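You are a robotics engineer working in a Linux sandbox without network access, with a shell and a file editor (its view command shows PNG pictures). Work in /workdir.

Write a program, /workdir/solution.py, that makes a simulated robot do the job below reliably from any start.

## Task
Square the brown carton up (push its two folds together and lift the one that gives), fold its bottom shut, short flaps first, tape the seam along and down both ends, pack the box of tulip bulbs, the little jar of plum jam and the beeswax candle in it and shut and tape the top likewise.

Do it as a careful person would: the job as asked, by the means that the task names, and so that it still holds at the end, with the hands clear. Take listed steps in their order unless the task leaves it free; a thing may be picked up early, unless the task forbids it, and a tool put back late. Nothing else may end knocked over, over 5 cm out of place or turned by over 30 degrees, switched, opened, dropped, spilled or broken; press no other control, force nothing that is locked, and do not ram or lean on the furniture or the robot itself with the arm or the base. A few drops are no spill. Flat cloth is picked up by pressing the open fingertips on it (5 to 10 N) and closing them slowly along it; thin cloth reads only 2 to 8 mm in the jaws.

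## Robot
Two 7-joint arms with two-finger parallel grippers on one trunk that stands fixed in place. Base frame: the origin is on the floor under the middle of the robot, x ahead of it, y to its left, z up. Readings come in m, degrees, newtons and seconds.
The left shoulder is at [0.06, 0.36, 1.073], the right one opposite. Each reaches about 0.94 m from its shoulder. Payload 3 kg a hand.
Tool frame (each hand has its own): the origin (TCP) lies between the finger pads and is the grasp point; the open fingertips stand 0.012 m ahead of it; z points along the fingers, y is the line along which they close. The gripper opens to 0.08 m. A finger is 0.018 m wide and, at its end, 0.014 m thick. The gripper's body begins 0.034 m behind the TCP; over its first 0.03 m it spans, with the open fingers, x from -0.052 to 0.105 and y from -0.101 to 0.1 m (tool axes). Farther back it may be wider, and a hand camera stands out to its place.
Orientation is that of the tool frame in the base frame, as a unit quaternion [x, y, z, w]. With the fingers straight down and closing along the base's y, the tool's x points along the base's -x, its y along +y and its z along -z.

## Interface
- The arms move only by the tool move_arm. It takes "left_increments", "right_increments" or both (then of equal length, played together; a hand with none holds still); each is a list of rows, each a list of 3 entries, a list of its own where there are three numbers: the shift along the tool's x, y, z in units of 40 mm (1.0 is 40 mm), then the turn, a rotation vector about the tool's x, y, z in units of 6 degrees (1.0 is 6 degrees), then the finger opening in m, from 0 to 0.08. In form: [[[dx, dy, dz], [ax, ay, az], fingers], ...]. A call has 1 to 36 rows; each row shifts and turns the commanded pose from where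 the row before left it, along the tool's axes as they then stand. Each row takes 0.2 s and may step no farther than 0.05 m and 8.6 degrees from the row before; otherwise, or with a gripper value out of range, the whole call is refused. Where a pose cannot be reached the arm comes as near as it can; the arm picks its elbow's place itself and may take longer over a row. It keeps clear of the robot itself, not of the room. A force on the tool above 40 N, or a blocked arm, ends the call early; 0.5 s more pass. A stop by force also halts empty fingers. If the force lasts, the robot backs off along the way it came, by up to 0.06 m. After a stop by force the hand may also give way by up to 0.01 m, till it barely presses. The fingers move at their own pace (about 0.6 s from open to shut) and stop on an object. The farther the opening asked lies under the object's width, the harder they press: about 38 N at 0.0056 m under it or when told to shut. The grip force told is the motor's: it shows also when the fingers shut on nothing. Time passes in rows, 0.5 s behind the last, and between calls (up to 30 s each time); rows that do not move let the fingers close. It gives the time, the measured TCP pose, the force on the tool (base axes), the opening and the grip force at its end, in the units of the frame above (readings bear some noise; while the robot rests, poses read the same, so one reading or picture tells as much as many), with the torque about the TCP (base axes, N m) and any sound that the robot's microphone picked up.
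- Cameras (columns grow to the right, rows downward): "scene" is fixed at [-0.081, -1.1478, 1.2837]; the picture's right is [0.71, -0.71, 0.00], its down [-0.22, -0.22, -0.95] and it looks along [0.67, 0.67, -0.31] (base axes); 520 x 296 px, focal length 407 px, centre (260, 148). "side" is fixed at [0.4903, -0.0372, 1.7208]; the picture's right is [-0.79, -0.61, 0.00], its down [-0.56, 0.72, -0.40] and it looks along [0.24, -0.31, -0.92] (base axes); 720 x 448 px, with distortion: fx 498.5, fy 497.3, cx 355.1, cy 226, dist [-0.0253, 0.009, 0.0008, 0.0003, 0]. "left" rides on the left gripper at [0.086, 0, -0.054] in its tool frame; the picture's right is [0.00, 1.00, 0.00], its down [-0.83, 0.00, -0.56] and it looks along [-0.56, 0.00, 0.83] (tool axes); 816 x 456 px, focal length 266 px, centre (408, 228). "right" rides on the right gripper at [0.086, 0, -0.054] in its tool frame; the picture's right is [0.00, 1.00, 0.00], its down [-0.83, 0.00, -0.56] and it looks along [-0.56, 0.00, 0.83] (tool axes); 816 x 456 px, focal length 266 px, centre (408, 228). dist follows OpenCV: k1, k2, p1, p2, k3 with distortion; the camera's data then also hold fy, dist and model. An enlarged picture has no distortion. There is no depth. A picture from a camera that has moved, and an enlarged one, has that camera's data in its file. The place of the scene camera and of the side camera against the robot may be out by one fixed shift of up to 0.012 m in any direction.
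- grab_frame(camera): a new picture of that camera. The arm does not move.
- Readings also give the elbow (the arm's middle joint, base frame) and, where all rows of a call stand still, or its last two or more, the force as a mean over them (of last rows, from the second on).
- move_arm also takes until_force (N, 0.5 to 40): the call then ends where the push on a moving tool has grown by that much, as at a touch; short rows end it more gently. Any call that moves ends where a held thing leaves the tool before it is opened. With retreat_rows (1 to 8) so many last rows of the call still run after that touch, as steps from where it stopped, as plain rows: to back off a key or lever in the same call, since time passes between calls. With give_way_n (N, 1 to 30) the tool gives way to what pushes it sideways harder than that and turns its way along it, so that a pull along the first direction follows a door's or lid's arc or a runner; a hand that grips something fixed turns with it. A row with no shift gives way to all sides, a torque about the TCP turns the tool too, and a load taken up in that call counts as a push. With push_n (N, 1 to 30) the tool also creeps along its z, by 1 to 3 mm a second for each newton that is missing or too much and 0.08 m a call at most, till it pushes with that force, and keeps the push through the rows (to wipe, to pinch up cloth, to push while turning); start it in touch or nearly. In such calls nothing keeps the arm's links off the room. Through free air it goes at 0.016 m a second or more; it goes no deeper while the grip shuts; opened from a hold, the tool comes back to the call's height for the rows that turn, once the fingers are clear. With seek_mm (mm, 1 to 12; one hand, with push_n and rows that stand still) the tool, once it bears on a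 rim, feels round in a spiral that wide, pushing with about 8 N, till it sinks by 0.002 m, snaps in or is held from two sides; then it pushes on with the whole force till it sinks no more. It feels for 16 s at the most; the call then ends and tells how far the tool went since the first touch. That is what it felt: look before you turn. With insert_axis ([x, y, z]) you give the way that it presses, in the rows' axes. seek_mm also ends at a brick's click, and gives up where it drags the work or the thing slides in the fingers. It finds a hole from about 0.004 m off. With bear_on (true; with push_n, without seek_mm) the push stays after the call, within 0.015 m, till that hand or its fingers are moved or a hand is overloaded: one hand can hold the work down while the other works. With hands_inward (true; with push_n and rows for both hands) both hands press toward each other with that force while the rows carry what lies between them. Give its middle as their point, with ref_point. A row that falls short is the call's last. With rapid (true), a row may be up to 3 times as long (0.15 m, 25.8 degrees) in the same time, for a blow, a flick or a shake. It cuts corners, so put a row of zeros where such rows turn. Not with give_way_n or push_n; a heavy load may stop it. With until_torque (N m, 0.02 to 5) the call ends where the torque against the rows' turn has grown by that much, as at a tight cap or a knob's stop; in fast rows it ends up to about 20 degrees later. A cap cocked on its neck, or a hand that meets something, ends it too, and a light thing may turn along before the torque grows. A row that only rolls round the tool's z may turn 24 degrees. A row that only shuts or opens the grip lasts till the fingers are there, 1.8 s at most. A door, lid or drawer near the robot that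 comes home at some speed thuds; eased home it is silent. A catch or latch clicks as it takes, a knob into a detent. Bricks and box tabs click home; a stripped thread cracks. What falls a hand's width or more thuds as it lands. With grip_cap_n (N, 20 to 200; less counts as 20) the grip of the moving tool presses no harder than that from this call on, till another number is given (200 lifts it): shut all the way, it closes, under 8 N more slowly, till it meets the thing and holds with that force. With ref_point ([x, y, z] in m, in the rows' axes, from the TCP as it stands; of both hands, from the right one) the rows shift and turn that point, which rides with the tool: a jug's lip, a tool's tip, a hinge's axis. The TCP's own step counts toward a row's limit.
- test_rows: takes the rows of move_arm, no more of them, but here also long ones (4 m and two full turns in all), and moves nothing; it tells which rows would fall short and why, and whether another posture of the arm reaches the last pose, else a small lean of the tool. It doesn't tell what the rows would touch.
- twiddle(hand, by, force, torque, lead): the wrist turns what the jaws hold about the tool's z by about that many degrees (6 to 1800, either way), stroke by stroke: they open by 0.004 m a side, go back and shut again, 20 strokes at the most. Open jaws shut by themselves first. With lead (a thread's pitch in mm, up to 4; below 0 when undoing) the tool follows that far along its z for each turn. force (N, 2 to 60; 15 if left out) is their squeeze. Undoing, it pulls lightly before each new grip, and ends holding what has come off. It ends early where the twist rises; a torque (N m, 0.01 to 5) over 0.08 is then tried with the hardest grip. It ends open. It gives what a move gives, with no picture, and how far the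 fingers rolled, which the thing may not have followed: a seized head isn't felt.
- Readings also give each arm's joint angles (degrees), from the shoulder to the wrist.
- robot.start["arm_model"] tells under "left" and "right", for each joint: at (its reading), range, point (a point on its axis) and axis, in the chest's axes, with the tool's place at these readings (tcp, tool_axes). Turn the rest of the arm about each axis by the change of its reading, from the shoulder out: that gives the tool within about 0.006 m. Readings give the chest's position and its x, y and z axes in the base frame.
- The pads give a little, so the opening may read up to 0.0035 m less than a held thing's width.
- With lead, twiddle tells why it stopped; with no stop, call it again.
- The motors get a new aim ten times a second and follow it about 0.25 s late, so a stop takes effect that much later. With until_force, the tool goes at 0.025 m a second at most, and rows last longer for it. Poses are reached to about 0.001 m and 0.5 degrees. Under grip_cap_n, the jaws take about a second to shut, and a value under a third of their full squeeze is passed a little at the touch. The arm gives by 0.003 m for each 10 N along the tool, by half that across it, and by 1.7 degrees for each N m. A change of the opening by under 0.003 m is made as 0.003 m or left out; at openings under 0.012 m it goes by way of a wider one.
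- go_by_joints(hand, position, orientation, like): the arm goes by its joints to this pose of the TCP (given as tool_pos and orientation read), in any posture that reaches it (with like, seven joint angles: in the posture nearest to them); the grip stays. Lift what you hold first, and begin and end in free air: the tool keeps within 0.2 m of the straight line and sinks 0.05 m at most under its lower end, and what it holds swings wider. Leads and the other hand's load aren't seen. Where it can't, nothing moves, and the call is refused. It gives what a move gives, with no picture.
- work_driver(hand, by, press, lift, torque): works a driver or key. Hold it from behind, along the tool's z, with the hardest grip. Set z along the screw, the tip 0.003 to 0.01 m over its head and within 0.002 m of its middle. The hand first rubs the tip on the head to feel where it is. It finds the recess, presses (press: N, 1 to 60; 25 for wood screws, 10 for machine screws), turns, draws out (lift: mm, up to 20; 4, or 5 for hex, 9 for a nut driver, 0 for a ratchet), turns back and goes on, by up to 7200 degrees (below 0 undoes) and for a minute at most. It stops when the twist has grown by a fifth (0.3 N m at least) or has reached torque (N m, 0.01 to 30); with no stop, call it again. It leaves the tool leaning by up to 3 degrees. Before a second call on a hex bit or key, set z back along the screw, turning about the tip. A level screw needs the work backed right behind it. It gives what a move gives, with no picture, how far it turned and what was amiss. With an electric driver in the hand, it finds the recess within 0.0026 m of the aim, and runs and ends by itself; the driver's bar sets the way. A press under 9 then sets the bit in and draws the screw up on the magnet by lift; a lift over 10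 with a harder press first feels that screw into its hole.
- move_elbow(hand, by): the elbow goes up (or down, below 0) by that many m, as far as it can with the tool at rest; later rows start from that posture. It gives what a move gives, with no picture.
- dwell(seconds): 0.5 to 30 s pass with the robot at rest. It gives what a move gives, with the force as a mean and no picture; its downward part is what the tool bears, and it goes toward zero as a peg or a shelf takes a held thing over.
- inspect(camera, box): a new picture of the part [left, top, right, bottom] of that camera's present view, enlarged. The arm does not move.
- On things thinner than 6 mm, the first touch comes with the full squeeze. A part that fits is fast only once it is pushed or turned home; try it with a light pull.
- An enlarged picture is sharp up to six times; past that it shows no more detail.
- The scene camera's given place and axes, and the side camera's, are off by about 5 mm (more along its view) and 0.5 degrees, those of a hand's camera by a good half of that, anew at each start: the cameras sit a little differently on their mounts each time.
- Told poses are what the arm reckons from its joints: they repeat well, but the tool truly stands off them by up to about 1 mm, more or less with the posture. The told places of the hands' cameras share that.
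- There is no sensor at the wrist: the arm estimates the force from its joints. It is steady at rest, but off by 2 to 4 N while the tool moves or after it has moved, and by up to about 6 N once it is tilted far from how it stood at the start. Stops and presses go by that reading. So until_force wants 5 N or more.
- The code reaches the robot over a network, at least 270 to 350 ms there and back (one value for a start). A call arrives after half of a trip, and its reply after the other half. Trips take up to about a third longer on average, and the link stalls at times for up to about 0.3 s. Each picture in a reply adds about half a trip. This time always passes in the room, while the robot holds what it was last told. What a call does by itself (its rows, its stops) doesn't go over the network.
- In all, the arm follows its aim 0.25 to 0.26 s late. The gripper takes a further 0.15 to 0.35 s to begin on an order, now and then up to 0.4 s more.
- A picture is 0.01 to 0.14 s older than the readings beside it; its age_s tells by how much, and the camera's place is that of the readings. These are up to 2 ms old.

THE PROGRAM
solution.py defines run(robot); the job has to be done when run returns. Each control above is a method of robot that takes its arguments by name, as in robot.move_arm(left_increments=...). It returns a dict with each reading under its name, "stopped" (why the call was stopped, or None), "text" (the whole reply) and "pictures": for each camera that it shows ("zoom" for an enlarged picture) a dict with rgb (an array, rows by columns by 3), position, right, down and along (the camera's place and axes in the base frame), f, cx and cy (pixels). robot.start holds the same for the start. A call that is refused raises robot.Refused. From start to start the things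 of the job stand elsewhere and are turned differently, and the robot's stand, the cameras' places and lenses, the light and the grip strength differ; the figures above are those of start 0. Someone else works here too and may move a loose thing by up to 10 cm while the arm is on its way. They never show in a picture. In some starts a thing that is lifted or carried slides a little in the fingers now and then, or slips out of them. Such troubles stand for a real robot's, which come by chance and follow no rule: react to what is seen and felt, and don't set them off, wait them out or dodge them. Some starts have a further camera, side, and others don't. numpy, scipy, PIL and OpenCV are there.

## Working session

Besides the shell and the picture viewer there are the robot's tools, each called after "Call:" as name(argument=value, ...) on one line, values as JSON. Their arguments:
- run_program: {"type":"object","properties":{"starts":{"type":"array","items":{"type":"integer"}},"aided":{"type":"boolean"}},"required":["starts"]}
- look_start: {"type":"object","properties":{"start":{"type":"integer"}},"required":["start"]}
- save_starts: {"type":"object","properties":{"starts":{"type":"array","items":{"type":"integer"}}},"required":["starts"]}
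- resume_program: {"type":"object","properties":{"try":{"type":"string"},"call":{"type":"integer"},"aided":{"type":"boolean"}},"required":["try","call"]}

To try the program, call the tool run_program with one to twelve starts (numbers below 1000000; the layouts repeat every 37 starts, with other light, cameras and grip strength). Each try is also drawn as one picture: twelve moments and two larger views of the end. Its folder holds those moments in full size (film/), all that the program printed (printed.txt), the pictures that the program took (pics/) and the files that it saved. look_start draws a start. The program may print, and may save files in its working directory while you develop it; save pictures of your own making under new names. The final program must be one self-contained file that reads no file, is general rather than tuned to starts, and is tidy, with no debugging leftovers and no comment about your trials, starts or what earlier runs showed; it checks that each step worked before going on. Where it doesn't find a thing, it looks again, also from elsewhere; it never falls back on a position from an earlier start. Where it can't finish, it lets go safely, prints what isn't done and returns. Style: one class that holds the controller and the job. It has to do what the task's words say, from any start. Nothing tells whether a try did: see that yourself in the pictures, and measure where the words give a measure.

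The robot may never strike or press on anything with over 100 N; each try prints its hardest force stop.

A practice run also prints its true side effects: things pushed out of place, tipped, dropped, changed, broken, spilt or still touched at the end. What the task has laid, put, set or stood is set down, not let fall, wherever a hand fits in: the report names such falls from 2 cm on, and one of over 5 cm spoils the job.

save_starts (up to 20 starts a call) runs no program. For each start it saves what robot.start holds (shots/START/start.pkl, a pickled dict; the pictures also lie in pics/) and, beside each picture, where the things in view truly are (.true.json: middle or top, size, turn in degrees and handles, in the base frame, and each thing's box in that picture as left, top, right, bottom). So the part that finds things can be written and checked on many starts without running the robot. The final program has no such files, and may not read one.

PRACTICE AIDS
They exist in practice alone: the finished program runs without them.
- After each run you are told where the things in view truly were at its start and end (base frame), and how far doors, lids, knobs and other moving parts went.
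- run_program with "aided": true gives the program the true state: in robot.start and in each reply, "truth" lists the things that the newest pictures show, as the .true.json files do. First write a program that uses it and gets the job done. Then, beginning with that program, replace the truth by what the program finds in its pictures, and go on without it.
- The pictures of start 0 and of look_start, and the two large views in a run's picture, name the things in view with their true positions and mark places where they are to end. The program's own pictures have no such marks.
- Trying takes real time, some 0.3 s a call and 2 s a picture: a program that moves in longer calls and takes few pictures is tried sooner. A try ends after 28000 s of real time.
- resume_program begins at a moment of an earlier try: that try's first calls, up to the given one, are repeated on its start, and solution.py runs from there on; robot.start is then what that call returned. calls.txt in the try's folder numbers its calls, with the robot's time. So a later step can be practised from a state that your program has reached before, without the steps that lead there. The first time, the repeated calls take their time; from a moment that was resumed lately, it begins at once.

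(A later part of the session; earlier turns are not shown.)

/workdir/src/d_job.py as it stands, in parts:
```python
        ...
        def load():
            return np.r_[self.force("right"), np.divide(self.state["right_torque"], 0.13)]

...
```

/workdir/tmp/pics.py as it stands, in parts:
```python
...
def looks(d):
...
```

Call:
run_program(starts=[19,25,27,28,29,30,31,32], aided=true)

```text
start 19: the program ran to its end; ended at 1146 s after 441 calls; force stops 1, the hardest at 40 N; side effects: none; picture: runs/089_start19/film.png
truly, at the start (base frame, m): brown carton middle [0.69, -0.28, 0.772], turned -90.0 degrees; box of tulip bulbs middle [0.607, -0.057, 0.791], turned 13.0 degrees; brown carton inside top [0.648, -0.28, 0.843], turned -90.0 degrees; little jar of plum jam middle [0.69, -0.595, 0.804], turned -90.0 degrees; beeswax candle middle [0.73, -0.1, 0.797], turned -90.0 degrees; brown carton back bottom flap middle [0.607, -0.42, 0.781], turned to 0.0 degrees (shut 90.0, open 0.0); brown carton back wall middle [0.69, -0.42, 0.781], turned to 178.0 degrees (shut 90.0, open 0.0); brown carton front bottom flap middle [0.607, -0.28, 0.772], turned to 0.0 degrees (shut 90.0, open 0.0); brown carton left bottom flap middle [0.611, -0.25, 0.778], turned to 0.0 degrees (shut 90.0, open 0.0); brown carton back top flap middle [0.774, -0.42, 0.781], turned to 0.0 degrees (shut 90.0, open 0.0); brown carton left wall middle [0.69, -0.25, 0.778], turned to 2.0 degrees (shut 90.0, open 0.0); arm rest board middle [0.635, -0.525, 0.66], turned 180.0 degrees; teal tape gun middle [0.731, -0.725, 0.799], turned 0.0 degrees; brown carton left top flap middle [0.77, -0.25, 0.778], turned to 0.0 degrees (shut 90.0, open 0.0); checked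 napkin middle [0.969, 0.016, 0.807], its own corners [[1.05, -0.079, 0.783], [0.895, 0.055, 0.775], [1.008, 0.097, 0.775], [1.03, 0.073, 0.775]], 23% lying open
truly, at the end (base frame, m): brown carton middle [0.619, -0.198, 0.82], turned 166.0 degrees; box of tulip bulbs middle [0.68, -0.133, 0.798], turned -75.0 degrees; brown carton inside top [0.636, -0.128, 0.778], turned 166.0 degrees; little jar of plum jam middle [0.585, -0.081, 0.811], turned 53.0 degrees; beeswax candle middle [0.583, -0.144, 0.804], turned -79.0 degrees; brown carton front top flap middle [0.627, -0.163, 0.868], turned to 90.2 degrees (shut 90.0, open 0.0); brown carton right top flap middle [0.569, -0.11, 0.864], turned to 89.9 degrees (shut 90.0, open 0.0); brown carton left top flap middle [0.697, -0.145, 0.864], turned to 89.9 degrees (shut 90.0, open 0.0); teal tape gun middle [0.73, -0.725, 0.799], turned 0.0 degrees
truly, parts that move: brown carton back bottom flap turns from 90 (shut) to 0 (open) degrees: 0 at the start, -4.2 to 90.3 on the way, 90 at the end; brown carton back wall turns from 90 (shut) to 0 (open) degrees: 178 at the start, 45 to 178 on the way, 92.8 at the end; brown carton front bottom flap turns from 90 (shut) to 0 (open) degrees: 0 at the start, -0.6 to 90.5 on the way, 90 at the end; brown carton left bottom flap turns from 90 (shut) to 0 (open) degrees: 0 at the start, 0 to 131.9 on the way, 89.7 at the end; brown carton back top flap turns from 90 (shut) to 0 (open) degrees: 0 at the start, -111.6 to 90.3 on the way, 90.2 at the end; brown carton left wall turns from 90 (shut) to 0 (open) degrees: 2 at the start, 2 to 135 on the way, 87.2 at the end; brown carton left top flap turns from 90 (shut) to 0 (open) degrees: 0 at the start, -107.4 to 101.3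 on the way, 89.9 at the end; brown carton front top flap turns from 90 (shut) to 0 (open) degrees: 0 at the start, -111.8 to 90.4 on the way, 90.2 at the end
Trying to square the carton up: stopped in row 16 (right hand): the force on the tool passed its limit at 40 N (the readings are from after the stop); the commanded pose is now the measured one
Trying to pack the jar of plum jam: stopped in row 5 (right hand): the held thing left the tool; the commanded pose is now the measured one

start 25: the program ran to its end; ended at 1043 s after 417 calls; force stops 0; side effects: none; picture: runs/089_start25/film.png
truly, at the start (base frame, m): brown carton middle [0.713, -0.253, 0.772], turned -96.0 degrees; box of tulip bulbs middle [0.618, -0.061, 0.791], turned 69.0 degrees; brown carton inside top [0.671, -0.249, 0.843], turned -96.0 degrees; little jar of plum jam middle [0.705, -0.528, 0.804], turned -64.0 degrees; beeswax candle middle [0.762, -0.041, 0.797], turned -65.0 degrees; brown carton right bottom flap middle [0.616, -0.414, 0.774], turned to -0.0 degrees (shut 90.0, open 0.0); brown carton back bottom flap middle [0.615, -0.383, 0.781], turned to 0.0 degrees (shut 90.0, open 0.0); brown carton right wall middle [0.696, -0.422, 0.774], turned to 2.0 degrees (shut 90.0, open 0.0); brown carton back wall middle [0.699, -0.392, 0.781], turned to 178.0 degrees (shut 90.0, open 0.0); brown carton front bottom flap middle [0.63, -0.244, 0.772], turned to 0.0 degrees (shut 90.0, open 0.0); brown carton right top flap middle [0.775, -0.431, 0.774], turned to -0.0 degrees (shut 90.0, open 0.0); brown carton left bottom flap middle [0.637, -0.215, 0.778], turned to 0.0 degrees (shut 90.0, open 0.0); brown carton back top flap middle [0.782, -0.401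, 0.781], turned to 0.0 degrees (shut 90.0, open 0.0); arm rest board middle [0.635, -0.475, 0.66], turned 180.0 degrees; brown carton left wall middle [0.716, -0.223, 0.778], turned to 2.0 degrees (shut 90.0, open 0.0); brown carton front top flap middle [0.797, -0.262, 0.772], turned to 0.0 degrees (shut 90.0, open 0.0)
truly, at the end (base frame, m): brown carton middle [0.616, -0.205, 0.82], turned 162.0 degrees; box of tulip bulbs middle [0.681, -0.147, 0.798], turned 101.0 degrees; brown carton inside top [0.638, -0.137, 0.778], turned 162.0 degrees; little jar of plum jam middle [0.596, -0.093, 0.811], turned 77.0 degrees; beeswax candle middle [0.586, -0.15, 0.804], turned 61.0 degrees; brown carton front top flap middle [0.627, -0.171, 0.868], turned to 90.2 degrees (shut 90.0, open 0.0); brown carton left top flap middle [0.698, -0.157, 0.864], turned to 89.9 degrees (shut 90.0, open 0.0); brown carton right top flap middle [0.573, -0.114, 0.864], turned to 89.9 degrees (shut 90.0, open 0.0)
truly, parts that move: brown carton right bottom flap turns from 90 (shut) to 0 (open) degrees: -0 at the start, -0 to 130.2 on the way, 89.7 at the end; brown carton back bottom flap turns from 90 (shut) to 0 (open) degrees: 0 at the start, -3 to 90.3 on the way, 90 at the end; brown carton right wall turns from 90 (shut) to 0 (open) degrees: 2 at the start, 2 to 135 on the way, 87.3 at the end; brown carton back wall turns from 90 (shut) to 0 (open) degrees: 178 at the start, 45 to 178 on the way, 92.7 at the end; brown carton front bottom flap turns from 90 (shut) to 0 (open) degrees: 0 at the start, -0.3 to 90.4 on the way, 90 at the end; brown carton right top flap turns from 90 (shut) to 0 (open) degrees: -0 at the start, -109.8 to 98.4 on the way, 89.9 at the end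; brown carton left bottom flap turns from 90 (shut) to 0 (open) degrees: 0 at the start, 0 to 132.8 on the way, 89.7 at the end; brown carton back top flap turns from 90 (shut) to 0 (open) degrees: 0 at the start, -111.5 to 90.3 on the way, 90.2 at the end

start 27: the program ran to its end; ended at 1030 s after 400 calls; force stops 0; side effects: none; picture: runs/089_start27/film.png
truly, at the start (base frame, m): brown carton middle [0.707, -0.248, 0.772], turned -74.0 degrees; box of tulip bulbs middle [0.606, -0.055, 0.791], turned 58.0 degrees; brown carton inside top [0.667, -0.26, 0.843], turned -74.0 degrees; little jar of plum jam middle [0.68, -0.533, 0.804], turned -74.0 degrees; beeswax candle middle [0.702, -0.03, 0.797], turned -68.0 degrees; brown carton front bottom flap middle [0.627, -0.271, 0.772], turned to 0.0 degrees (shut 90.0, open 0.0); brown carton left bottom flap middle [0.622, -0.241, 0.778], turned to 0.0 degrees (shut 90.0, open 0.0); brown carton back bottom flap middle [0.666, -0.406, 0.781], turned to 0.0 degrees (shut 90.0, open 0.0); brown carton right bottom flap middle [0.678, -0.433, 0.774], turned to -0.0 degrees (shut 90.0, open 0.0); brown carton left wall middle [0.699, -0.219, 0.778], turned to 2.0 degrees (shut 90.0, open 0.0); light swift arm middle [0.602, -0.475, 0.679], turned -90.0 degrees; brown carton back wall middle [0.746, -0.382, 0.781], turned to 178.0 degrees (shut 90.0, open 0.0); brown carton left top flap middle [0.776, -0.197, 0.778], turned to 0.0 degrees (shut 90.0, open 0.0)
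truly, at the end (base frame, m): brown carton middle [0.615, -0.197, 0.82], turned 165.0 degrees; box of tulip bulbs middle [0.677, -0.132, 0.798], turned 104.0 degrees; brown carton inside top [0.634, -0.127, 0.778], turned 165.0 degrees; little jar of plum jam middle [0.583, -0.083, 0.811], turned 97.0 degrees; beeswax candle middle [0.583, -0.145, 0.804], turned -120.0 degrees; brown carton front top flap middle [0.625, -0.162, 0.868], turned to 90.2 degrees (shut 90.0, open 0.0); light swift arm middle [0.602, -0.475, 0.679], turned -90.0 degrees; brown carton left top flap middle [0.695, -0.145, 0.864], turned to 89.9 degrees (shut 90.0, open 0.0); brown carton right top flap middle [0.568, -0.108, 0.864], turned to 89.9 degrees (shut 90.0, open 0.0)
truly, parts that move: brown carton front bottom flap turns from 90 (shut) to 0 (open) degrees: 0 at the start, -0.2 to 90.5 on the way, 90 at the end; brown carton left bottom flap turns from 90 (shut) to 0 (open) degrees: 0 at the start, 0 to 130 on the way, 89.7 at the end; brown carton back bottom flap turns from 90 (shut) to 0 (open) degrees: 0 at the start, -4.3 to 90.3 on the way, 90 at the end; brown carton right bottom flap turns from 90 (shut) to 0 (open) degrees: -0 at the start, -0 to 133.6 on the way, 89.7 at the end; brown carton left wall turns from 90 (shut) to 0 (open) degrees: 2 at the start, 2 to 135 on the way, 87.3 at the end; brown carton back wall turns from 90 (shut) to 0 (open) degrees: 178 at the start, 45 to 178 on the way, 92.7 at the end; brown carton left top flap turns from 90 (shut) to 0 (open) degrees: 0 at the start, -108.8 to 103.1 on the way, 89.9 at the end; brown carton front top flap turns from 90 (shut) to 0 (open) degrees: 0 at the start, -113.3 to 90.4 on the way, 90.2 at the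 end

start 28: the program ran to its end; ended at 1037 s after 401 calls; force stops 0; side effects: none; picture: runs/089_start28/film.png
truly, at the start (base frame, m): brown carton middle [0.742, -0.219, 0.772], turned -99.0 degrees; box of tulip bulbs middle [0.62, -0.03, 0.791], turned -90.0 degrees; brown carton inside top [0.7, -0.212, 0.843], turned -99.0 degrees; little jar of plum jam middle [0.69, -0.545, 0.804], turned -90.0 degrees; beeswax candle middle [0.73, -0.05, 0.797], turned -90.0 degrees; brown carton back bottom flap middle [0.636, -0.343, 0.781], turned to 0.0 degrees (shut 90.0, open 0.0); brown carton right bottom flap middle [0.635, -0.373, 0.774], turned to -0.0 degrees (shut 90.0, open 0.0); brown carton front bottom flap middle [0.659, -0.205, 0.772], turned to 0.0 degrees (shut 90.0, open 0.0); brown carton back wall middle [0.719, -0.357, 0.781], turned to 178.0 degrees (shut 90.0, open 0.0); brown carton left bottom flap middle [0.668, -0.176, 0.778], turned to 0.0 degrees (shut 90.0, open 0.0); brown carton right wall middle [0.714, -0.387, 0.774], turned to 2.0 degrees (shut 90.0, open 0.0); brown carton left wall middle [0.747, -0.189, 0.778], turned to 2.0 degrees (shut 90.0, open 0.0); checked napkin middle [0.969, 0.066, 0.807], its own corners [[1.05, -0.029, 0.783], [0.895, 0.105, 0.775], [1.008, 0.147, 0.775], [1.03, 0.123, 0.775]], 23% lying open; brown carton back top flap middle [0.802, -0.37, 0.781], turned to 0.0 degrees (shut 90.0, open 0.0); brown carton right top flap middle [0.793, -0.399, 0.774], turned to -0.0 degrees (shut 90.0, open 0.0); brown carton front top flap middle [0.825, -0.232, 0.772], turned to 0.0 degrees (shut 90.0, open 0.0)
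truly, at the end (base frame, m): brown carton middle [0.615, -0.2, 0.82], turned 163.0 degrees; box of tulip bulbs middle [0.68, -0.139, 0.798], turned -78.0 degrees; brown carton inside top [0.637, -0.132, 0.778], turned 163.0 degrees; little jar of plum jam middle [0.587, -0.083, 0.811], turned 49.0 degrees; beeswax candle middle [0.585, -0.147, 0.804], turned -174.0 degrees; brown carton front top flap middle [0.626, -0.166, 0.868], turned to 90.2 degrees (shut 90.0, open 0.0); teal tape gun middle [0.731, -0.676, 0.799], turned -1.0 degrees; brown carton left top flap middle [0.697, -0.152, 0.864], turned to 89.9 degrees (shut 90.0, open 0.0); brown carton right top flap middle [0.571, -0.109, 0.864], turned to 89.9 degrees (shut 90.0, open 0.0)
truly, parts that move: brown carton back bottom flap turns from 90 (shut) to 0 (open) degrees: 0 at the start, -3.8 to 90.3 on the way, 90 at the end; brown carton right bottom flap turns from 90 (shut) to 0 (open) degrees: -0 at the start, -0 to 129.2 on the way, 89.7 at the end; brown carton front bottom flap turns from 90 (shut) to 0 (open) degrees: 0 at the start, -0.4 to 90.5 on the way, 90 at the end; brown carton back wall turns from 90 (shut) to 0 (open) degrees: 178 at the start, 45 to 178 on the way, 92.8 at the end; brown carton left bottom flap turns from 90 (shut) to 0 (open) degrees: 0 at the start, 0 to 134 on the way, 89.7 at the end; brown carton right wall turns from 90 (shut) to 0 (open) degrees: 2 at the start, 2 to 135 on the way, 87.2 at the end; brown carton left wall turns from 90 (shut) to 0 (open) degrees: 2 at the start, 2 to 135 on the way, 87.2 at the end; brown carton back top flap turns from 90 (shut) to 0 (open) degrees: 0 at the start, -112.9 to 90.3 on the way, 90.2 at the end

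start 29: the program ran to its end; ended at 1032 s after 396 calls; force stops 0; side effects: none; picture: runs/089_start29/film.png
truly, at the start (base frame, m): box of tulip bulbs middle [0.595, -0.001, 0.791], turned -97.0 degrees; brown carton inside top [0.668, -0.207, 0.843], turned -116.0 degrees; little jar of plum jam middle [0.717, -0.534, 0.804], turned -73.0 degrees; beeswax candle middle [0.746, -0.066, 0.797], turned -97.0 degrees; brown carton left bottom flap middle [0.647, -0.164, 0.778], turned to 0.0 degrees (shut 90.0, open 0.0); brown carton back bottom flap middle [0.569, -0.315, 0.781], turned to 0.0 degrees (shut 90.0, open 0.0); brown carton right bottom flap middle [0.559, -0.343, 0.774], turned to -0.0 degrees (shut 90.0, open 0.0); brown carton front bottom flap middle [0.631, -0.189, 0.772], turned to 0.0 degrees (shut 90.0, open 0.0); brown carton back wall middle [0.644, -0.352, 0.781], turned to 178.0 degrees (shut 90.0, open 0.0); brown carton right wall middle [0.631, -0.379, 0.774], turned to 2.0 degrees (shut 90.0, open 0.0); brown carton left wall middle [0.719, -0.199, 0.778], turned to 2.0 degrees (shut 90.0, open 0.0)
truly, at the end (base frame, m): brown carton middle [0.618, -0.198, 0.82], turned 164.0 degrees; box of tulip bulbs middle [0.68, -0.137, 0.798], turned -77.0 degrees; brown carton inside top [0.638, -0.129, 0.778], turned 164.0 degrees; little jar of plum jam middle [0.589, -0.08, 0.811], turned 72.0 degrees; beeswax candle middle [0.587, -0.144, 0.804], turned -122.0 degrees; brown carton front top flap middle [0.628, -0.164, 0.868], turned to 90.2 degrees (shut 90.0, open 0.0); brown carton left top flap middle [0.698, -0.148, 0.864], turned to 89.9 degrees (shut 90.0, open 0.0); brown carton right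 top flap middle [0.572, -0.108, 0.864], turned to 89.9 degrees (shut 90.0, open 0.0)
truly, parts that move: brown carton left bottom flap turns from 90 (shut) to 0 (open) degrees: 0 at the start, 0 to 131.9 on the way, 89.7 at the end; brown carton back bottom flap turns from 90 (shut) to 0 (open) degrees: 0 at the start, -5.1 to 90.3 on the way, 90 at the end; brown carton right bottom flap turns from 90 (shut) to 0 (open) degrees: -0 at the start, -0 to 130.3 on the way, 89.7 at the end; brown carton front bottom flap turns from 90 (shut) to 0 (open) degrees: 0 at the start, -0.3 to 90.5 on the way, 90 at the end; brown carton back wall turns from 90 (shut) to 0 (open) degrees: 178 at the start, 45 to 178 on the way, 92.8 at the end; brown carton right wall turns from 90 (shut) to 0 (open) degrees: 2 at the start, 2 to 135 on the way, 87.2 at the end; brown carton left wall turns from 90 (shut) to 0 (open) degrees: 2 at the start, 2 to 135 on the way, 87.2 at the end; brown carton right top flap turns from 90 (shut) to 0 (open) degrees: -0 at the start, -108.2 to 99.5 on the way, 89.9 at the end

start 30: the program ran to its end; ended at 1091 s after 439 calls; force stops 1, the hardest at 40 N; side effects: none; picture: runs/089_start30/film.png
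truly, at the start (base frame, m): brown carton middle [0.722, -0.238, 0.772], turned -68.0 degrees; box of tulip bulbs middle [0.608, -0.013, 0.791], turned -90.0 degrees; brown carton inside top [0.683, -0.254, 0.843], turned -68.0 degrees; little jar of plum jam middle [0.663, -0.524, 0.804], turned -77.0 degrees; beeswax candle middle [0.708, -0.06, 0.797], turned -105.0 degrees; brown carton front bottom flap middle [0.644, -0.27, 0.772], turned to 0.0 degrees (shut 90.0, open 0.0); brown carton back bottom flap middle [0.697, -0.4, 0.781], turned to 0.0 degrees (shut 90.0, open 0.0); brown carton left bottom flap middle [0.636, -0.241, 0.778], turned to 0.0 degrees (shut 90.0, open 0.0); brown carton right bottom flap middle [0.712, -0.426, 0.774], turned to -0.0 degrees (shut 90.0, open 0.0); brown carton left wall middle [0.71, -0.211, 0.778], turned to 2.0 degrees (shut 90.0, open 0.0); brown carton back wall middle [0.775, -0.368, 0.781], turned to 178.0 degrees (shut 90.0, open 0.0); brown carton right wall middle [0.786, -0.396, 0.774], turned to 2.0 degrees (shut 90.0, open 0.0); arm rest board middle [0.635, -0.475, 0.66], turned 180.0 degrees
truly, at the end (base frame, m): brown carton middle [0.616, -0.198, 0.82], turned 163.0 degrees; box of tulip bulbs middle [0.678, -0.137, 0.798], turned -79.0 degrees; brown carton inside top [0.636, -0.129, 0.778], turned 163.0 degrees; little jar of plum jam middle [0.585, -0.08, 0.811], turned 94.0 degrees; beeswax candle middle [0.581, -0.144, 0.804], turned 87.0 degrees; brown carton front top flap middle [0.626, -0.163, 0.868], turned to 90.2 degrees (shut 90.0, open 0.0); teal tape gun middle [0.721, -0.671, 0.799], turned 6.0 degrees; brown carton left top flap middle [0.696, -0.148, 0.864], turned to 89.9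 degrees (shut 90.0, open 0.0); brown carton right top flap middle [0.57, -0.108, 0.864], turned to 89.9 degrees (shut 90.0, open 0.0)
truly, parts that move: brown carton front bottom flap turns from 90 (shut) to 0 (open) degrees: 0 at the start, -0.1 to 90.4 on the way, 90 at the end; brown carton back bottom flap turns from 90 (shut) to 0 (open) degrees: 0 at the start, -3.3 to 90.3 on the way, 90 at the end; brown carton left bottom flap turns from 90 (shut) to 0 (open) degrees: 0 at the start, 0 to 130.4 on the way, 89.7 at the end; brown carton right bottom flap turns from 90 (shut) to 0 (open) degrees: -0 at the start, -0 to 131.9 on the way, 89.7 at the end; brown carton left wall turns from 90 (shut) to 0 (open) degrees: 2 at the start, 2 to 135 on the way, 87.5 at the end; brown carton back wall turns from 90 (shut) to 0 (open) degrees: 178 at the start, 45 to 178 on the way, 92.5 at the end; brown carton right wall turns from 90 (shut) to 0 (open) degrees: 2 at the start, 2 to 135 on the way, 87.5 at the end; brown carton left top flap turns from 90 (shut) to 0 (open) degrees: 0 at the start, -109.1 to 102.6 on the way, 89.9 at the end
Trying to square the carton up: stopped in row 5 (right hand): the force on the tool passed its limit at 40 N (the readings are from after the stop); the commanded pose is now the measured one
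Trying to tape the top: stopped in row 4 (right hand): the held thing left the tool; the commanded pose is now the measured one
Trying to tape the top: stopped in row 1 (right hand): the held thing left the tool; the commanded pose is now the measured one

start 31: the program ran to its end; ended at 1025 s after 407 calls; force stops 0; side effects: none; picture: runs/089_start31/film.png
truly, at the start (base frame, m): box of tulip bulbs middle [0.617, 0.006, 0.791], turned 38.0 degrees; brown carton inside top [0.687, -0.212, 0.843], turned -126.0 degrees; little jar of plum jam middle [0.719, -0.53, 0.804], turned -93.0 degrees; beeswax candle middle [0.716, -0.043, 0.797], turned -112.0 degrees; brown carton right bottom flap middle [0.556, -0.327, 0.774], turned to -0.0 degrees (shut 90.0, open 0.0); brown carton back bottom flap middle [0.571, -0.3, 0.781], turned to 0.0 degrees (shut 90.0, open 0.0); brown carton left bottom flap middle [0.674, -0.165, 0.778], turned to 0.0 degrees (shut 90.0, open 0.0); brown carton front bottom flap middle [0.653, -0.187, 0.772], turned to 0.0 degrees (shut 90.0, open 0.0); brown carton back wall middle [0.638, -0.35, 0.781], turned to 178.0 degrees (shut 90.0, open 0.0); brown carton back top flap middle [0.706, -0.399, 0.781], turned to 0.0 degrees (shut 90.0, open 0.0); brown carton left wall middle [0.738, -0.212, 0.778], turned to 2.0 degrees (shut 90.0, open 0.0)
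truly, at the end (base frame, m): brown carton middle [0.616, -0.199, 0.82], turned 164.0 degrees; box of tulip bulbs middle [0.68, -0.137, 0.798], turned 104.0 degrees; brown carton inside top [0.636, -0.13, 0.778], turned 164.0 degrees; little jar of plum jam middle [0.589, -0.086, 0.811], turned 49.0 degrees; beeswax candle middle [0.583, -0.146, 0.804], turned 164.0 degrees; brown carton front top flap middle [0.626, -0.164, 0.868], turned to 90.2 degrees (shut 90.0, open 0.0); brown carton left top flap middle [0.696, -0.149, 0.864], turned to 89.9 degrees (shut 90.0, open 0.0); brown carton right top flap middle [0.57, -0.109, 0.864], turned to 89.9 degrees (shut 90.0, open 0.0)
truly, parts that move: brown carton right bottom flap turns from 90 (shut) to 0 (open) degrees: -0 at the start, -0 to 129.3 on the way, 89.7 at the end; brown carton back bottom flap turns from 90 (shut) to 0 (open) degrees: 0 at the start, -4.4 to 90.3 on the way, 90 at the end; brown carton left bottom flap turns from 90 (shut) to 0 (open) degrees: 0 at the start, 0 to 133 on the way, 89.7 at the end; brown carton front bottom flap turns from 90 (shut) to 0 (open) degrees: 0 at the start, -0.3 to 90.5 on the way, 90 at the end; brown carton back wall turns from 90 (shut) to 0 (open) degrees: 178 at the start, 45 to 178 on the way, 92.7 at the end; brown carton back top flap turns from 90 (shut) to 0 (open) degrees: 0 at the start, -112.7 to 90.3 on the way, 90.2 at the end; brown carton left wall turns from 90 (shut) to 0 (open) degrees: 2 at the start, 2 to 135 on the way, 87.3 at the end; brown carton right wall turns from 90 (shut) to 0 (open) degrees: 2 at the start, 2 to 135 on the way, 87.3 at the end

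start 32: the program ran to its end; ended at 1111 s after 435 calls; force stops 0; side effects: none; picture: runs/089_start32/film.png
truly, at the start (base frame, m): brown carton middle [0.675, -0.245, 0.772], turned -86.0 degrees; box of tulip bulbs middle [0.635, 0.01, 0.791], turned -12.0 degrees; brown carton inside top [0.633, -0.248, 0.843], turned -86.0 degrees; little jar of plum jam middle [0.676, -0.53, 0.804], turned -104.0 degrees; beeswax candle middle [0.751, -0.074, 0.797], turned -116.0 degrees; brown carton left wall middle [0.673, -0.215, 0.778], turned to 2.0 degrees (shut 90.0, open 0.0); brown carton left bottom flap middle [0.593, -0.22, 0.778], turned to 0.0 degrees (shut 90.0, open 0.0); brown carton left top flap middle [0.752, -0.209, 0.778], turned to 0.0 degrees (shut 90.0, open 0.0); brown carton back bottom flap middle [0.601, -0.39, 0.781], turned to 0.0 degrees (shut 90.0, open 0.0); brown carton right bottom flap middle [0.607, -0.42, 0.774], turned to -0.0 degrees (shut 90.0, open 0.0); brown carton front bottom flap middle [0.591, -0.251, 0.772], turned to 0.0 degrees (shut 90.0, open 0.0); brown carton front top flap middle [0.758, -0.239, 0.772], turned to 0.0 degrees (shut 90.0, open 0.0); brown carton back wall middle [0.684, -0.384, 0.781], turned to 178.0 degrees (shut 90.0, open 0.0); checked napkin middle [0.969, 0.066, 0.807], its own corners [[1.05, -0.029, 0.783], [0.895, 0.105, 0.775], [1.008, 0.147, 0.775], [1.03, 0.123, 0.775]], 23% lying open; brown carton back top flap middle [0.768, -0.378, 0.781], turned to 0.0 degrees (shut 90.0, open 0.0); linen tray middle [0.99, 0.065, 0.781], turned -90.0 degrees
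truly, at the end (base frame, m): brown carton middle [0.616, -0.204, 0.82], turned 162.0 degrees; box of tulip bulbs middle [0.68, -0.144, 0.798], turned -78.0 degrees; brown carton inside top [0.638, -0.136, 0.778], turned 162.0 degrees; little jar of plum jam middle [0.588, -0.09, 0.811], turned 65.0 degrees; beeswax candle middle [0.584, -0.152, 0.804], turned 40.0 degrees; brown carton front top flap middle [0.627, -0.17, 0.868], turned to 90.2 degrees (shut 90.0, open 0.0); teal tape gun middle [0.728, -0.685, 0.799], turned -9.0 degrees; brown carton left top flap middle [0.697, -0.157, 0.864], turned to 89.9 degrees (shut 90.0, open 0.0); brown carton right top flap middle [0.572, -0.113, 0.864], turned to 89.9 degrees (shut 90.0, open 0.0)
truly, parts that move: brown carton left wall turns from 90 (shut) to 0 (open) degrees: 2 at the start, 2 to 135 on the way, 87.3 at the end; brown carton left bottom flap turns from 90 (shut) to 0 (open) degrees: 0 at the start, 0 to 130.5 on the way, 89.7 at the end; brown carton left top flap turns from 90 (shut) to 0 (open) degrees: 0 at the start, -106.2 to 101.7 on the way, 89.9 at the end; brown carton back bottom flap turns from 90 (shut) to 0 (open) degrees: 0 at the start, -3.6 to 90.3 on the way, 90 at the end; brown carton right bottom flap turns from 90 (shut) to 0 (open) degrees: -0 at the start, -0 to 130.6 on the way, 89.7 at the end; brown carton front bottom flap turns from 90 (shut) to 0 (open) degrees: 0 at the start, -0.5 to 90.4 on the way, 90 at the end; brown carton front top flap turns from 90 (shut) to 0 (open) degrees: 0 at the start, -112.3 to 90.4 on the way, 90.2 at the end; brown carton back wall turns from 90 (shut) to 0 (open) degrees: 178 at the start, 45 to 178 on the way, 92.7 at the end
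Trying to tape the top: stopped in row 4 (right hand): the held thing left the tool; the commanded pose is now the measured one
```

```bash
cd /workdir && ./fl 089_start19 7 2 230; ./fl 089_start30 7 1 230; grep -c BAD runs/089*/log.txt; grep -h "SEE tape \[" runs/089*/log.txt
```

```text
== runs/089_start19 === end 440 G:G22
#52 t-1 bend_square>find_carton
SEE carton True best0 q0.33 L2484 (676 -198) -90.8 w32 [] ERR(0.4 1.5) 0.3 w0.1 [] cpu0.3
#53 t146 square_up>bend_square |R p(675 -380 862) F(-1 2 -1) g26.0
#54 t148 square_up>bend_square |R p(675 -346 852) F(-1 0 1) g26.0
#55 t149 bend_square>grip |R p(675 -346 852) F(-1 0 1) g15.5
#56 t151 square_up>bend_square |R p(675 -341 851) F(0 -6 3) g15.5
#57 t155 square_up>bend_square |R p(676 -276 905) F(-1 -3 1) g24.8 STOP row 16 (right hand): the force on the tool passed its limit at 40 N (the readin
FAILED (see printed) [6.2, 53.2, 25.3, 92.2, 18.5, 28.0, -86.9] [-17.9, 30.7, 15.6, 108.3, 53.3, 59.5, -38.8]
--
SEE jar of plum jam (689 -595) 0.0 tip0 e0.45 t0.36 ERR(-0.6 -0.0) -0.0 tilt0 z34 cpu0.6
#274 t730 pick>reach_for |R p(689 -592 869) F(4 -0 -0) g80.0
#275 t-1 still_there>fit_near
SEE jar of plum jam (690 -595) 0.0 tip0 e0.38 t0.29 ERR(0.0 -0.2) -0.0 tilt0 z34 cpu0.8
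#276 t733 pick>reach_for |R p(690 -593 830) F(2 0 0) g80.0
#277 t735 pick>grip |R p(690 -592 830) F(2 1 0) g53.3
#278 t737 pack>pick |R p(690 -592 908) F(1 0 -0) g43.1 STOP row 5 (right hand): the held thing left the toole HELD(-25 -2 101)t0 G0 T(-0.26 0.13 0.16)
FAILED (see printed) [8.4, 28.3, 11.6, 89.0, 5.1, 63.0, -89.7] [0.3, 31.7, -20.0, 102.8, -5.7, 42.8, -102.5]
== runs/089_start30 === end 438 G:G37
SEE jar of plum jam (662 -524) 0.0 tip0 e0.49 t0.41 ERR(-0.6 -0.3) 0.0 tilt0 z34 cpu2.3
SEE carton True best0 q0.46 L4748 (748 -303) -67.7 w2 [] ERR(-0.1 -0.6) 0.2 w0.2 [] cpu0.8
#7 t26 travel>swing |L p(449 300 1101) F(0 2 0) g79.9
=== stage 1 clear the work area call 7 real 78
#8 t29 travel>swing |R p(609 -12 924) F(1 0 0) g79.9
#9 t-1 find_thing>fit_near
SEE box of tulip bulbs (608 -13) -90.7 tip0 e0.61 t0.41 ERR(0.0 -0.2) -0.7 tilt0 z21 cpu1.0
JUMP box of tulip bulbs [0.608, -0.013, 0.791] -90.0 [0.588, -0.063, 0.791] -89.0 0
runs/089_start19/log.txt:3
runs/089_start25/log.txt:1
runs/089_start27/log.txt:0
runs/089_start28/log.txt:2
runs/089_start29/log.txt:1
runs/089_start30/log.txt:2
runs/089_start31/log.txt:2
runs/089_start32/log.txt:1
SEE tape [0.68 0.75 0.7  0.84] 
SEE tape [0.67 0.76 0.71 0.84] 
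SEE tape [0.74 0.81 0.75 0.8 ] 
SEE tape [0.72 0.8  0.74 0.81] 
SEE tape [0.75 0.79 0.75 0.84] 
SEE tape [0.77 0.79 0.76 0.84] 
SEE tape [0.75 0.82 0.72 0.85] 
SEE tape [0.7  0.8  0.69 0.78] 
SEE tape [0.68 0.76 0.67 0.78] 
SEE tape [0.64 0.75 0.66 0.79] 
SEE tape [0.7  0.81 0.73 0.77] 
SEE tape [0.73 0.78 0.76 0.77] 
SEE tape [0.72 0.73 0.74 0.75] 
SEE tape [0.72 0.78 0.75 0.8 ] 
SEE tape [0.72 0.81 0.76 0.84] 
SEE tape [0.71 0.78 0.74 0.83] 
```

```bash
cd /workdir && grep -v "   err" runs/089_start19/log.txt | sed -n '/^#50 /,/^#84 /p' | grep -v "t-1" | cut -c1-200 | sed 's/ cpu.*//' | head -50; echo; grep -v "   err" runs/089_start30/log.txt | grep -B8 -A3 "passed its limit" | cut -c1-220; grep -h BAD runs/089*/log.txt | cut -c1-150
```

```text
#50 t138 bend_square>rise |R p(675 -364 969) F(4 2 -1) g0.0 >> (677 -130 772) y-91.0 t0 w32 b[0 -0 0 0]
#51 t142 travel>swing |R p(674 -385 986) F(0 -0 0) g21.1 >> (677 -130 772) y-91.0 t0 w32 b[0 -0 0 0]
SEE carton True best0 q0.33 L2484 (676 -198) -90.8 w32 [] ERR(0.4 1.5) 0.3 w0.1 []
#53 t146 square_up>bend_square |R p(675 -380 862) F(-1 2 -1) g26.0 >> (677 -130 772) y-91.0 t0 w32 b[0 -0 0 0]
#54 t148 square_up>bend_square |R p(675 -346 852) F(-1 0 1) g26.0 >> (677 -130 772) y-91.0 t0 w32 b[0 -0 0 0]
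#55 t149 bend_square>grip |R p(675 -346 852) F(-1 0 1) g15.5 >> (677 -130 772) y-91.0 t0 w32 b[0 -0 0 0]
#56 t151 square_up>bend_square |R p(675 -341 851) F(0 -6 3) g15.5 >> (677 -125 772) y-91.0 t0 w32 b[0 -0 0 0]
#57 t155 square_up>bend_square |R p(676 -276 905) F(-1 -3 1) g24.8 STOP row 16 (right hand): the force on the tool passed its limit at 40 N (the readin >> (678 -125 772) y-91.0 t0 w69 b[0 -0 0 0]
FAILED (see printed) [6.2, 53.2, 25.3, 92.2, 18.5, 28.0, -86.9] [-17.9, 30.7, 15.6, 108.3, 53.3, 59.5, -38.8]
#59 t157 let_go>grip |R p(676 -276 904) F(-1 -5 4) g24.5 >> (678 -125 772) y-91.0 t0 w68 b[0 -0 0 0]
#60 t159 let_go>let_go |L p(683 1 808) F(2 0 1) g40.0 |R p(676 -295 918) F(-0 1 -1) g39.7 >> (678 -115 781) y-91.0 t5 w47 b[0 -0 0 0]
#61 t161 let_go>rise |L p(682 1 1070) F(1 -1 -0) g40.0 |R p(676 -294 1069) F(-0 -0 -1) g39.4 >> (678 -110 772) y-91.0 t0 w32 b[0 -0 0 0]
#62 t165 travel>swing |L p(550 -31 1100) F(-1 0 2) g80.0 |R p(550 -519 1099) F(2 1 -2) g79.4 >> (678 -110 772) y-91.0 t0 w32 b[0 -0 0 0]
SEE tape gun (729 -721) 361.0 tip0 e0.40 t0.50 ERR(-1.7 3.8) 1.0 tilt0 z29
SEE box of tulip bulbs (588 -587) 315.7 tip0 e0.49 t0.31 ERR(-2.1 1.9) 0.7 tilt0 z21
SEE beeswax candle (787 -584) 0.0 tip0 e0.54 t0.28 ERR(-2.6 6.2) 0.0 tilt0 z27 BAD
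SEE jar of plum jam (690 -592) 0.0 tip0 e0.37 t0.25 ERR(-0.4 2.9) -0.0 tilt0 z34
SEE carton True best0 q0.41 L5996 (676 -177) -91.2 w32 [] ERR(-0.3 2.5) -0.2 w-0.4 []
#65 t184 travel>swing |L p(450 299 1099) F(-0 0 1) g80.0 >> (678 -110 772) y-91.0 t0 w32 b[? -0 ? 0]
#66 t188 travel>swing |L p(682 21 903) F(0 2 0) g0.0 |R p(672 -354 974) F(1 0 0) g0.0 >> (678 -110 772) y-91.0 t0 w32 b[0 -0 0 0]
SEE carton True best0 q0.42 L3868 (676 -178) -91.4 w32 [] ERR(-0.5 2.4) -0.3 w-0.6 []
#69 t193 square_up>push_folds |L p(682 20 795) F(2 0 0) g0.0 |R p(672 -354 867) F(2 0 0) g0.0 >> (678 -110 772) y-91.0 t0 w32 b[0 -0 0 0]
#70 t196 square_up>push_folds |L p(682 2 783) F(-1 11 4) g0.0 |R p(673 -334 858) F(0 -10 5) g0.0 >> (679 -109 772) y-91.0 t0 w35 b[0 -0 0 0]
#71 t202 square_up>push_folds |L p(680 7 785) F(2 4 2) g0.0 |R p(675 -228 920) F(1 -3 -1) g0.0 >> (678 -121 772) y-91.0 t0 w92 b[0 -0 0 0]
#72 t204 square_up>push_folds |R p(672 -342 872) F(2 1 -0) g0.0 >> (678 -108 772) y-91.0 t0 w38 b[0 -0 0 0]
#73 t206 bend_square>rise |R p(672 -343 971) F(3 -1 -2) g0.0 >> (678 -108 772) y-91.0 t0 w38 b[0 -0 0 0]
#74 t210 travel>swing |R p(672 -364 986) F(1 1 0) g21.1 >> (678 -108 772) y-91.0 t0 w38 b[0 -0 0 0]
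SEE carton True best0 q0.33 L2375 (675 -180) -91.3 w39 [] ERR(-1.8 -1.9) -0.3 w0.6 []
#76 t213 square_up>bend_square |R p(671 -350 876) F(0 0 -0) g26.0 >> (678 -108 772) y-91.0 t0 w38 b[0 -0 0 0]
#77 t215 square_up>bend_square |R p(671 -318 865) F(2 1 0) g26.0 >> (678 -108 772) y-91.0 t0 w38 b[0 -0 0 0]
#78 t216 bend_square>grip |R p(671 -318 864) F(1 1 -1) g15.2 >> (678 -108 772) y-91.0 t0 w38 b[0 -0 0 0]
#79 t218 square_up>bend_square |R p(672 -313 863) F(1 -4 3) g15.8 >> (679 -104 772) y-91.0 t0 w38 b[0 -0 0 0]
#80 t222 square_up>bend_square |R p(674 -242 910) F(-0 -5 8) g26.0 >> (679 -108 772) y-91.0 t0 w76 b[0 -0 0 0]
#81 t226 square_up>bend_square |L p(681 48 786) F(-0 -0 1) g0.0 |R p(676 -165 914) F(-0 1 14) g26.7 >> (679 -99 772) y-91.0 t0 w105 b[0 -0 0 0]
#82 t228 square_up>bend_square |L p(682 86 1036) F(0 -1 1) g0.0 >> (679 -99 772) y-91.0 t0 w105 b[0 -0 0 0]
#83 t231 square_up>bend_square |R p(676 -129 894) F(3 1 3) g24.8 STOP row 9 (right hand): the held thing left the tool; the commanded pose is now the >> (679 -109 772) y-91.0 t0 w127 b[0 -0 0 0]
#84 t232 square_up>bend_square |R p(676 -131 893) F(0 1 3) g24.8 >> (679 -112 772) y-91.0 t0 w127 b[0 -0 0 0]

#64 t150 square_up>push_folds |L p(676 -11 783) F(-1 12 2) g0.0 |R p(676 -371 788) F(-1 -10 0) g0.0 >> (677 -120 772) y-90.0 t0 w2 b[0 -0 0 0]
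#65 t153 square_up>push_folds |L p(678 -12 782) F(-3 23 4) g0.0 |R p(678 -366 822) F(-1 -22 4) g0.0 >> (678 -121 772) y-90.0 t0 w15 b[0 -0 0 0]
#66 t160 square_up>push_folds |L p(676 -3 785) F(-0 10 -0) g0.0 |R p(678 -242 926) F(-4 -8 15) g0.0 >> (678 -119 776) y-89.0 t3 w86 b[0 -0 0 0]
#67 t162 square_up>push_folds |R p(677 -355 870) F(-0 1 1) g0.0 >> (676 -122 774) y-90.0 t1 w32 b[0 -0 0 0]
#68 t164 bend_square>rise |R p(677 -356 970) F(0 1 -1) g0.0 >> (677 -123 772) y-90.0 t0 w32 b[0 -0 0 0]
#69 t168 travel>swing |R p(678 -377 986) F(-3 -0 0) g21.1 >> (677 -123 772) y-90.0 t0 w32 b[0 -0 0 0]
#70 t-1 bend_square>find_carton
SEE carton True best0 q0.42 L2596 (677 -193) -89.8 w33 [] ERR(-0.7 -0.2) -0.1 w0.8 [] cpu0.3
#71 t171 square_up>bend_square |R p(676 -373 866) F(-1 -1 1) g26.1 STOP row 5 (right hand): the force on the tool passed its limit at 40 N (the reading >> (677 -123 772) y-90.0 t0 w32 b[0 -0 0 0]
FAILED (see printed) [2.3, 53.6, 29.3, 95.1, 10.9, 25.2, -80.5] [-11.6, 38.1, -3.5, 100.3, 57.7, 74.2, -48.7]
#72 t-1 attempt>let_go
#73 t173 let_go>grip |R p(676 -373 866) F(-1 -0 1) g26.1 >> (677 -123 772) y-90.0 t0 w32 b[0 -0 0 0]
SEE beeswax candle (787 -584) 0.0 tip0 e0.54 t0.28 ERR(-2.6 6.2) 0.0 tilt0 z27 BAD cpu1.1
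SEE carton True best0 q0.50 L5276 (636 -128) -15.6 w92 [-64 -60 -29 -56] ERR(-0.1 0.2) 0.1 w-0.2 [-7 -1 29 3] BAD cpu0.2
SEE beeswax candle (787 -585) 0.0 tip0 e0.56 t0.28 ERR(-3.2 5.4) 0.0 tilt0 z27 BAD cpu1.1
SEE carton True best0 q0.30 L5197 (628 -139) -15.7 w87 [79 87 71 88] ERR(-0.5 0.2) 0.3 w-0.7 [-11 -3 -19 -2] BAD cpu0.3
SEE box of tulip bulbs (619 -43) -91.7 tip0 e0.45 t0.35 ERR(-1.3 -13.0) -1.7 tilt0 z21 BAD cpu2.3
SEE carton True best1 q0.33 L2873 (681 -197) -99.8 w2 [] ERR(-48.6 91.2) 0.1 w0.2 [] BAD cpu0.1
SEE carton True best1 q0.40 L2828 (679 -198) -116.8 w3 [] ERR(4.8 90.3) 0.2 w0.5 [] BAD cpu0.2
SEE carton True best0 q0.31 L2498 (674 -197) -89.4 w40 [] ERR(-2.6 -4.2) -0.2 w1.5 [] BAD cpu0.4
SEE carton True best0 q0.48 L3681 (632 -127) -17.0 w93 [88 73 87 72] ERR(-1.2 0.6) -0.5 w0.4 [-1 -17 -3 -18] BAD cpu0.8
SEE carton True best0 q0.44 L2788 (678 -193) -123.7 w2 [] ERR(-4.0 101.9) 0.0 w0.1 [] BAD cpu0.1
SEE carton True best0 q0.30 L4802 (626 -141) -15.8 w86 [91 86 75 89] ERR(-0.4 -0.4) -0.1 w-1.9 [1 -4 -15 -1] BAD cpu0.3
SEE carton True best0 q0.31 L5326 (629 -142) -16.5 w88 [76 88 81 89] ERR(-0.5 -0.3) -0.2 w-0.6 [-14 -2 -9 -2] BAD cpu0.3
```

```bash
cd /workdir && ls runs/089_start30/pics | sed -n 1,200p | grep scene; ls runs/089_start19/pics | grep scene; python3 - <<'E'
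import json
for l in open('runs/089_start30/looks.jsonl'):
    d=json.loads(l)
    if 66<d['n']<82 and 'little jar of plum jam' in d['truth']: print(d['n'],d['cam'],d['truth']['little jar of plum jam']['centre'],d['truth']['little jar of plum jam'].get('yaw'))
E
```

```text
000_scene.json
000_scene.png
092_scene.json
092_scene.png
468_scene.json
468_scene.png
470_scene.json
470_scene.png
000_scene.json
000_scene.png
076_scene.json
076_scene.png
323_scene.json
323_scene.png
70 right [0.663, -0.524, 0.804] -78.0
72 scene [0.663, -0.524, 0.804] -77.0
77 left [0.663, -0.528, 0.804] -78.0
78 right [0.663, -0.528, 0.804] -78.0
81 left [0.663, -0.528, 0.804] -78.0
```

```bash
cd /workdir && python3 -c "
from PIL import Image
a=Image.open('runs/089_start30/pics/092_scene.png').crop((220,90,420,230)).resize((800,560),Image.LANCZOS)
b=Image.open('runs/089_start19/pics/076_scene.png').crop((220,90,420,230)).resize((800,560),Image.LANCZOS)
c=Image.new('RGB',(1600,560)); c.paste(a,(0,0)); c.paste(b,(800,0)); c.save('tmp/v.png')"; grep -n "JUMP" runs/089_start30/log.txt | head
```

```text
24:JUMP box of tulip bulbs [0.608, -0.013, 0.791] -90.0 [0.588, -0.063, 0.791] -89.0 0
```

View /workdir/tmp/v.png

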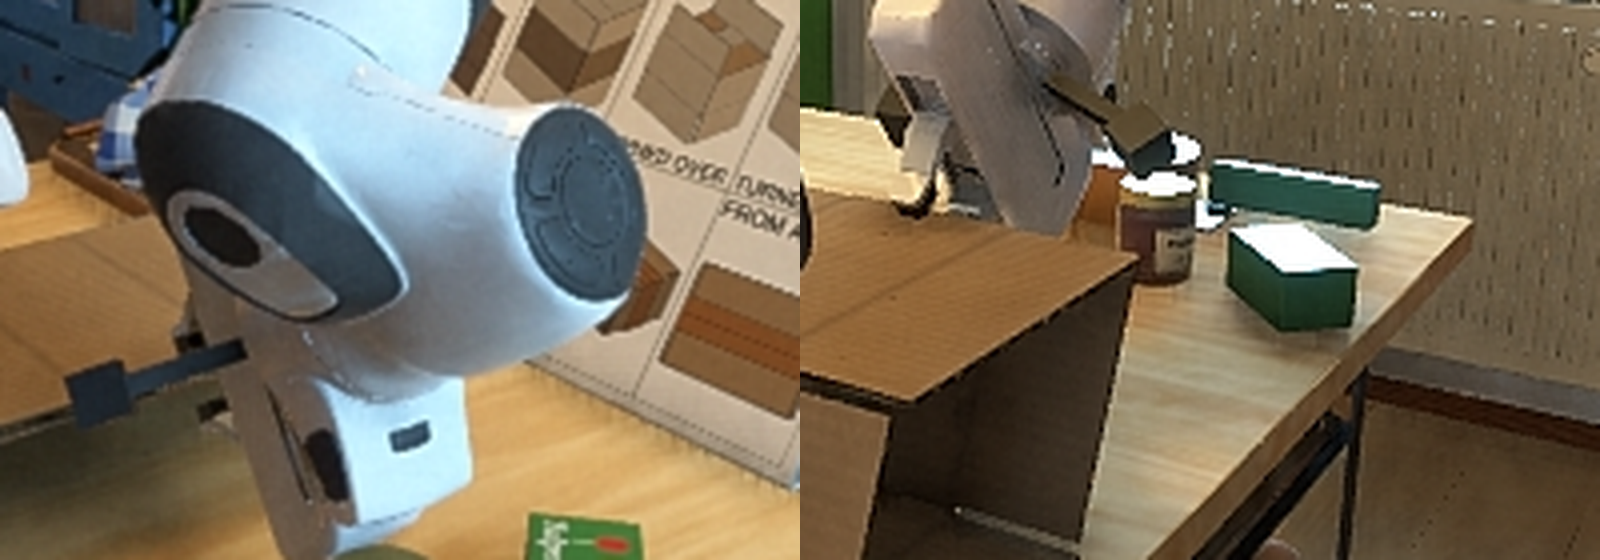

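```bash
cd /workdir && grep "passed its limit" runs/0[6-8]*/log.txt | sed 's/ STOP.*>>/ >>/;s/log.txt://;s/runs.//' | cut -c1-200; python3 - <<'E'
import json,glob,numpy as np
J=[]
for d in sorted(glob.glob('shots/*')):
    T={}
    for f in glob.glob(d+'/**/*.true.json',recursive=True):
        t=json.load(open(f)); t=t['things'] if isinstance(t,dict) else t
        for x in t: T[x['name']]=x
    if 'little jar of plum jam' in T: J.append((int(d.split('/')[1]),*T['little jar of plum jam']['centre'][:2]))
J.sort(key=lambda j:-j[2]); print(len(J),J[:12])
E
```

```text
078_start8/#323 t721 fold_longs>fold |R p(646 -173 886) F(-1 -1 6) g19.5 >> (616 -200 820) y163.0 t90 w87 t[90 90 87 -59]
080_start13/#64 t145 square_up>bend_square |R p(676 -260 907) F(0 -4 3) g25.2 >> (675 -115 772) y-90.0 t0 w71 b[-0 -0 0 -0]
080_start13/#84 t197 square_up>bend_square |R p(681 -241 903) F(-0 -4 5) g26.2 >> (677 -90 772) y-90.0 t0 w67 b[-0 -0 0 0]
089_start19/#57 t155 square_up>bend_square |R p(676 -276 905) F(-1 -3 1) g24.8 >> (678 -125 772) y-91.0 t0 w69 b[0 -0 0 0]
089_start30/#71 t171 square_up>bend_square |R p(676 -373 866) F(-1 -1 1) g26.1 >> (677 -123 772) y-90.0 t0 w32 b[0 -0 0 0]
37 [(9, 0.661, -0.521), (1, 0.716, -0.522), (23, 0.726, -0.522), (30, 0.663, -0.524), (4, 0.696, -0.525), (25, 0.705, -0.528), (31, 0.719, -0.53), (32, 0.676, -0.53), (35, 0.676, -0.53), (12, 0.69, -0.532), (13, 0.71, -0.532), (16, 0.675, -0.533)]
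```

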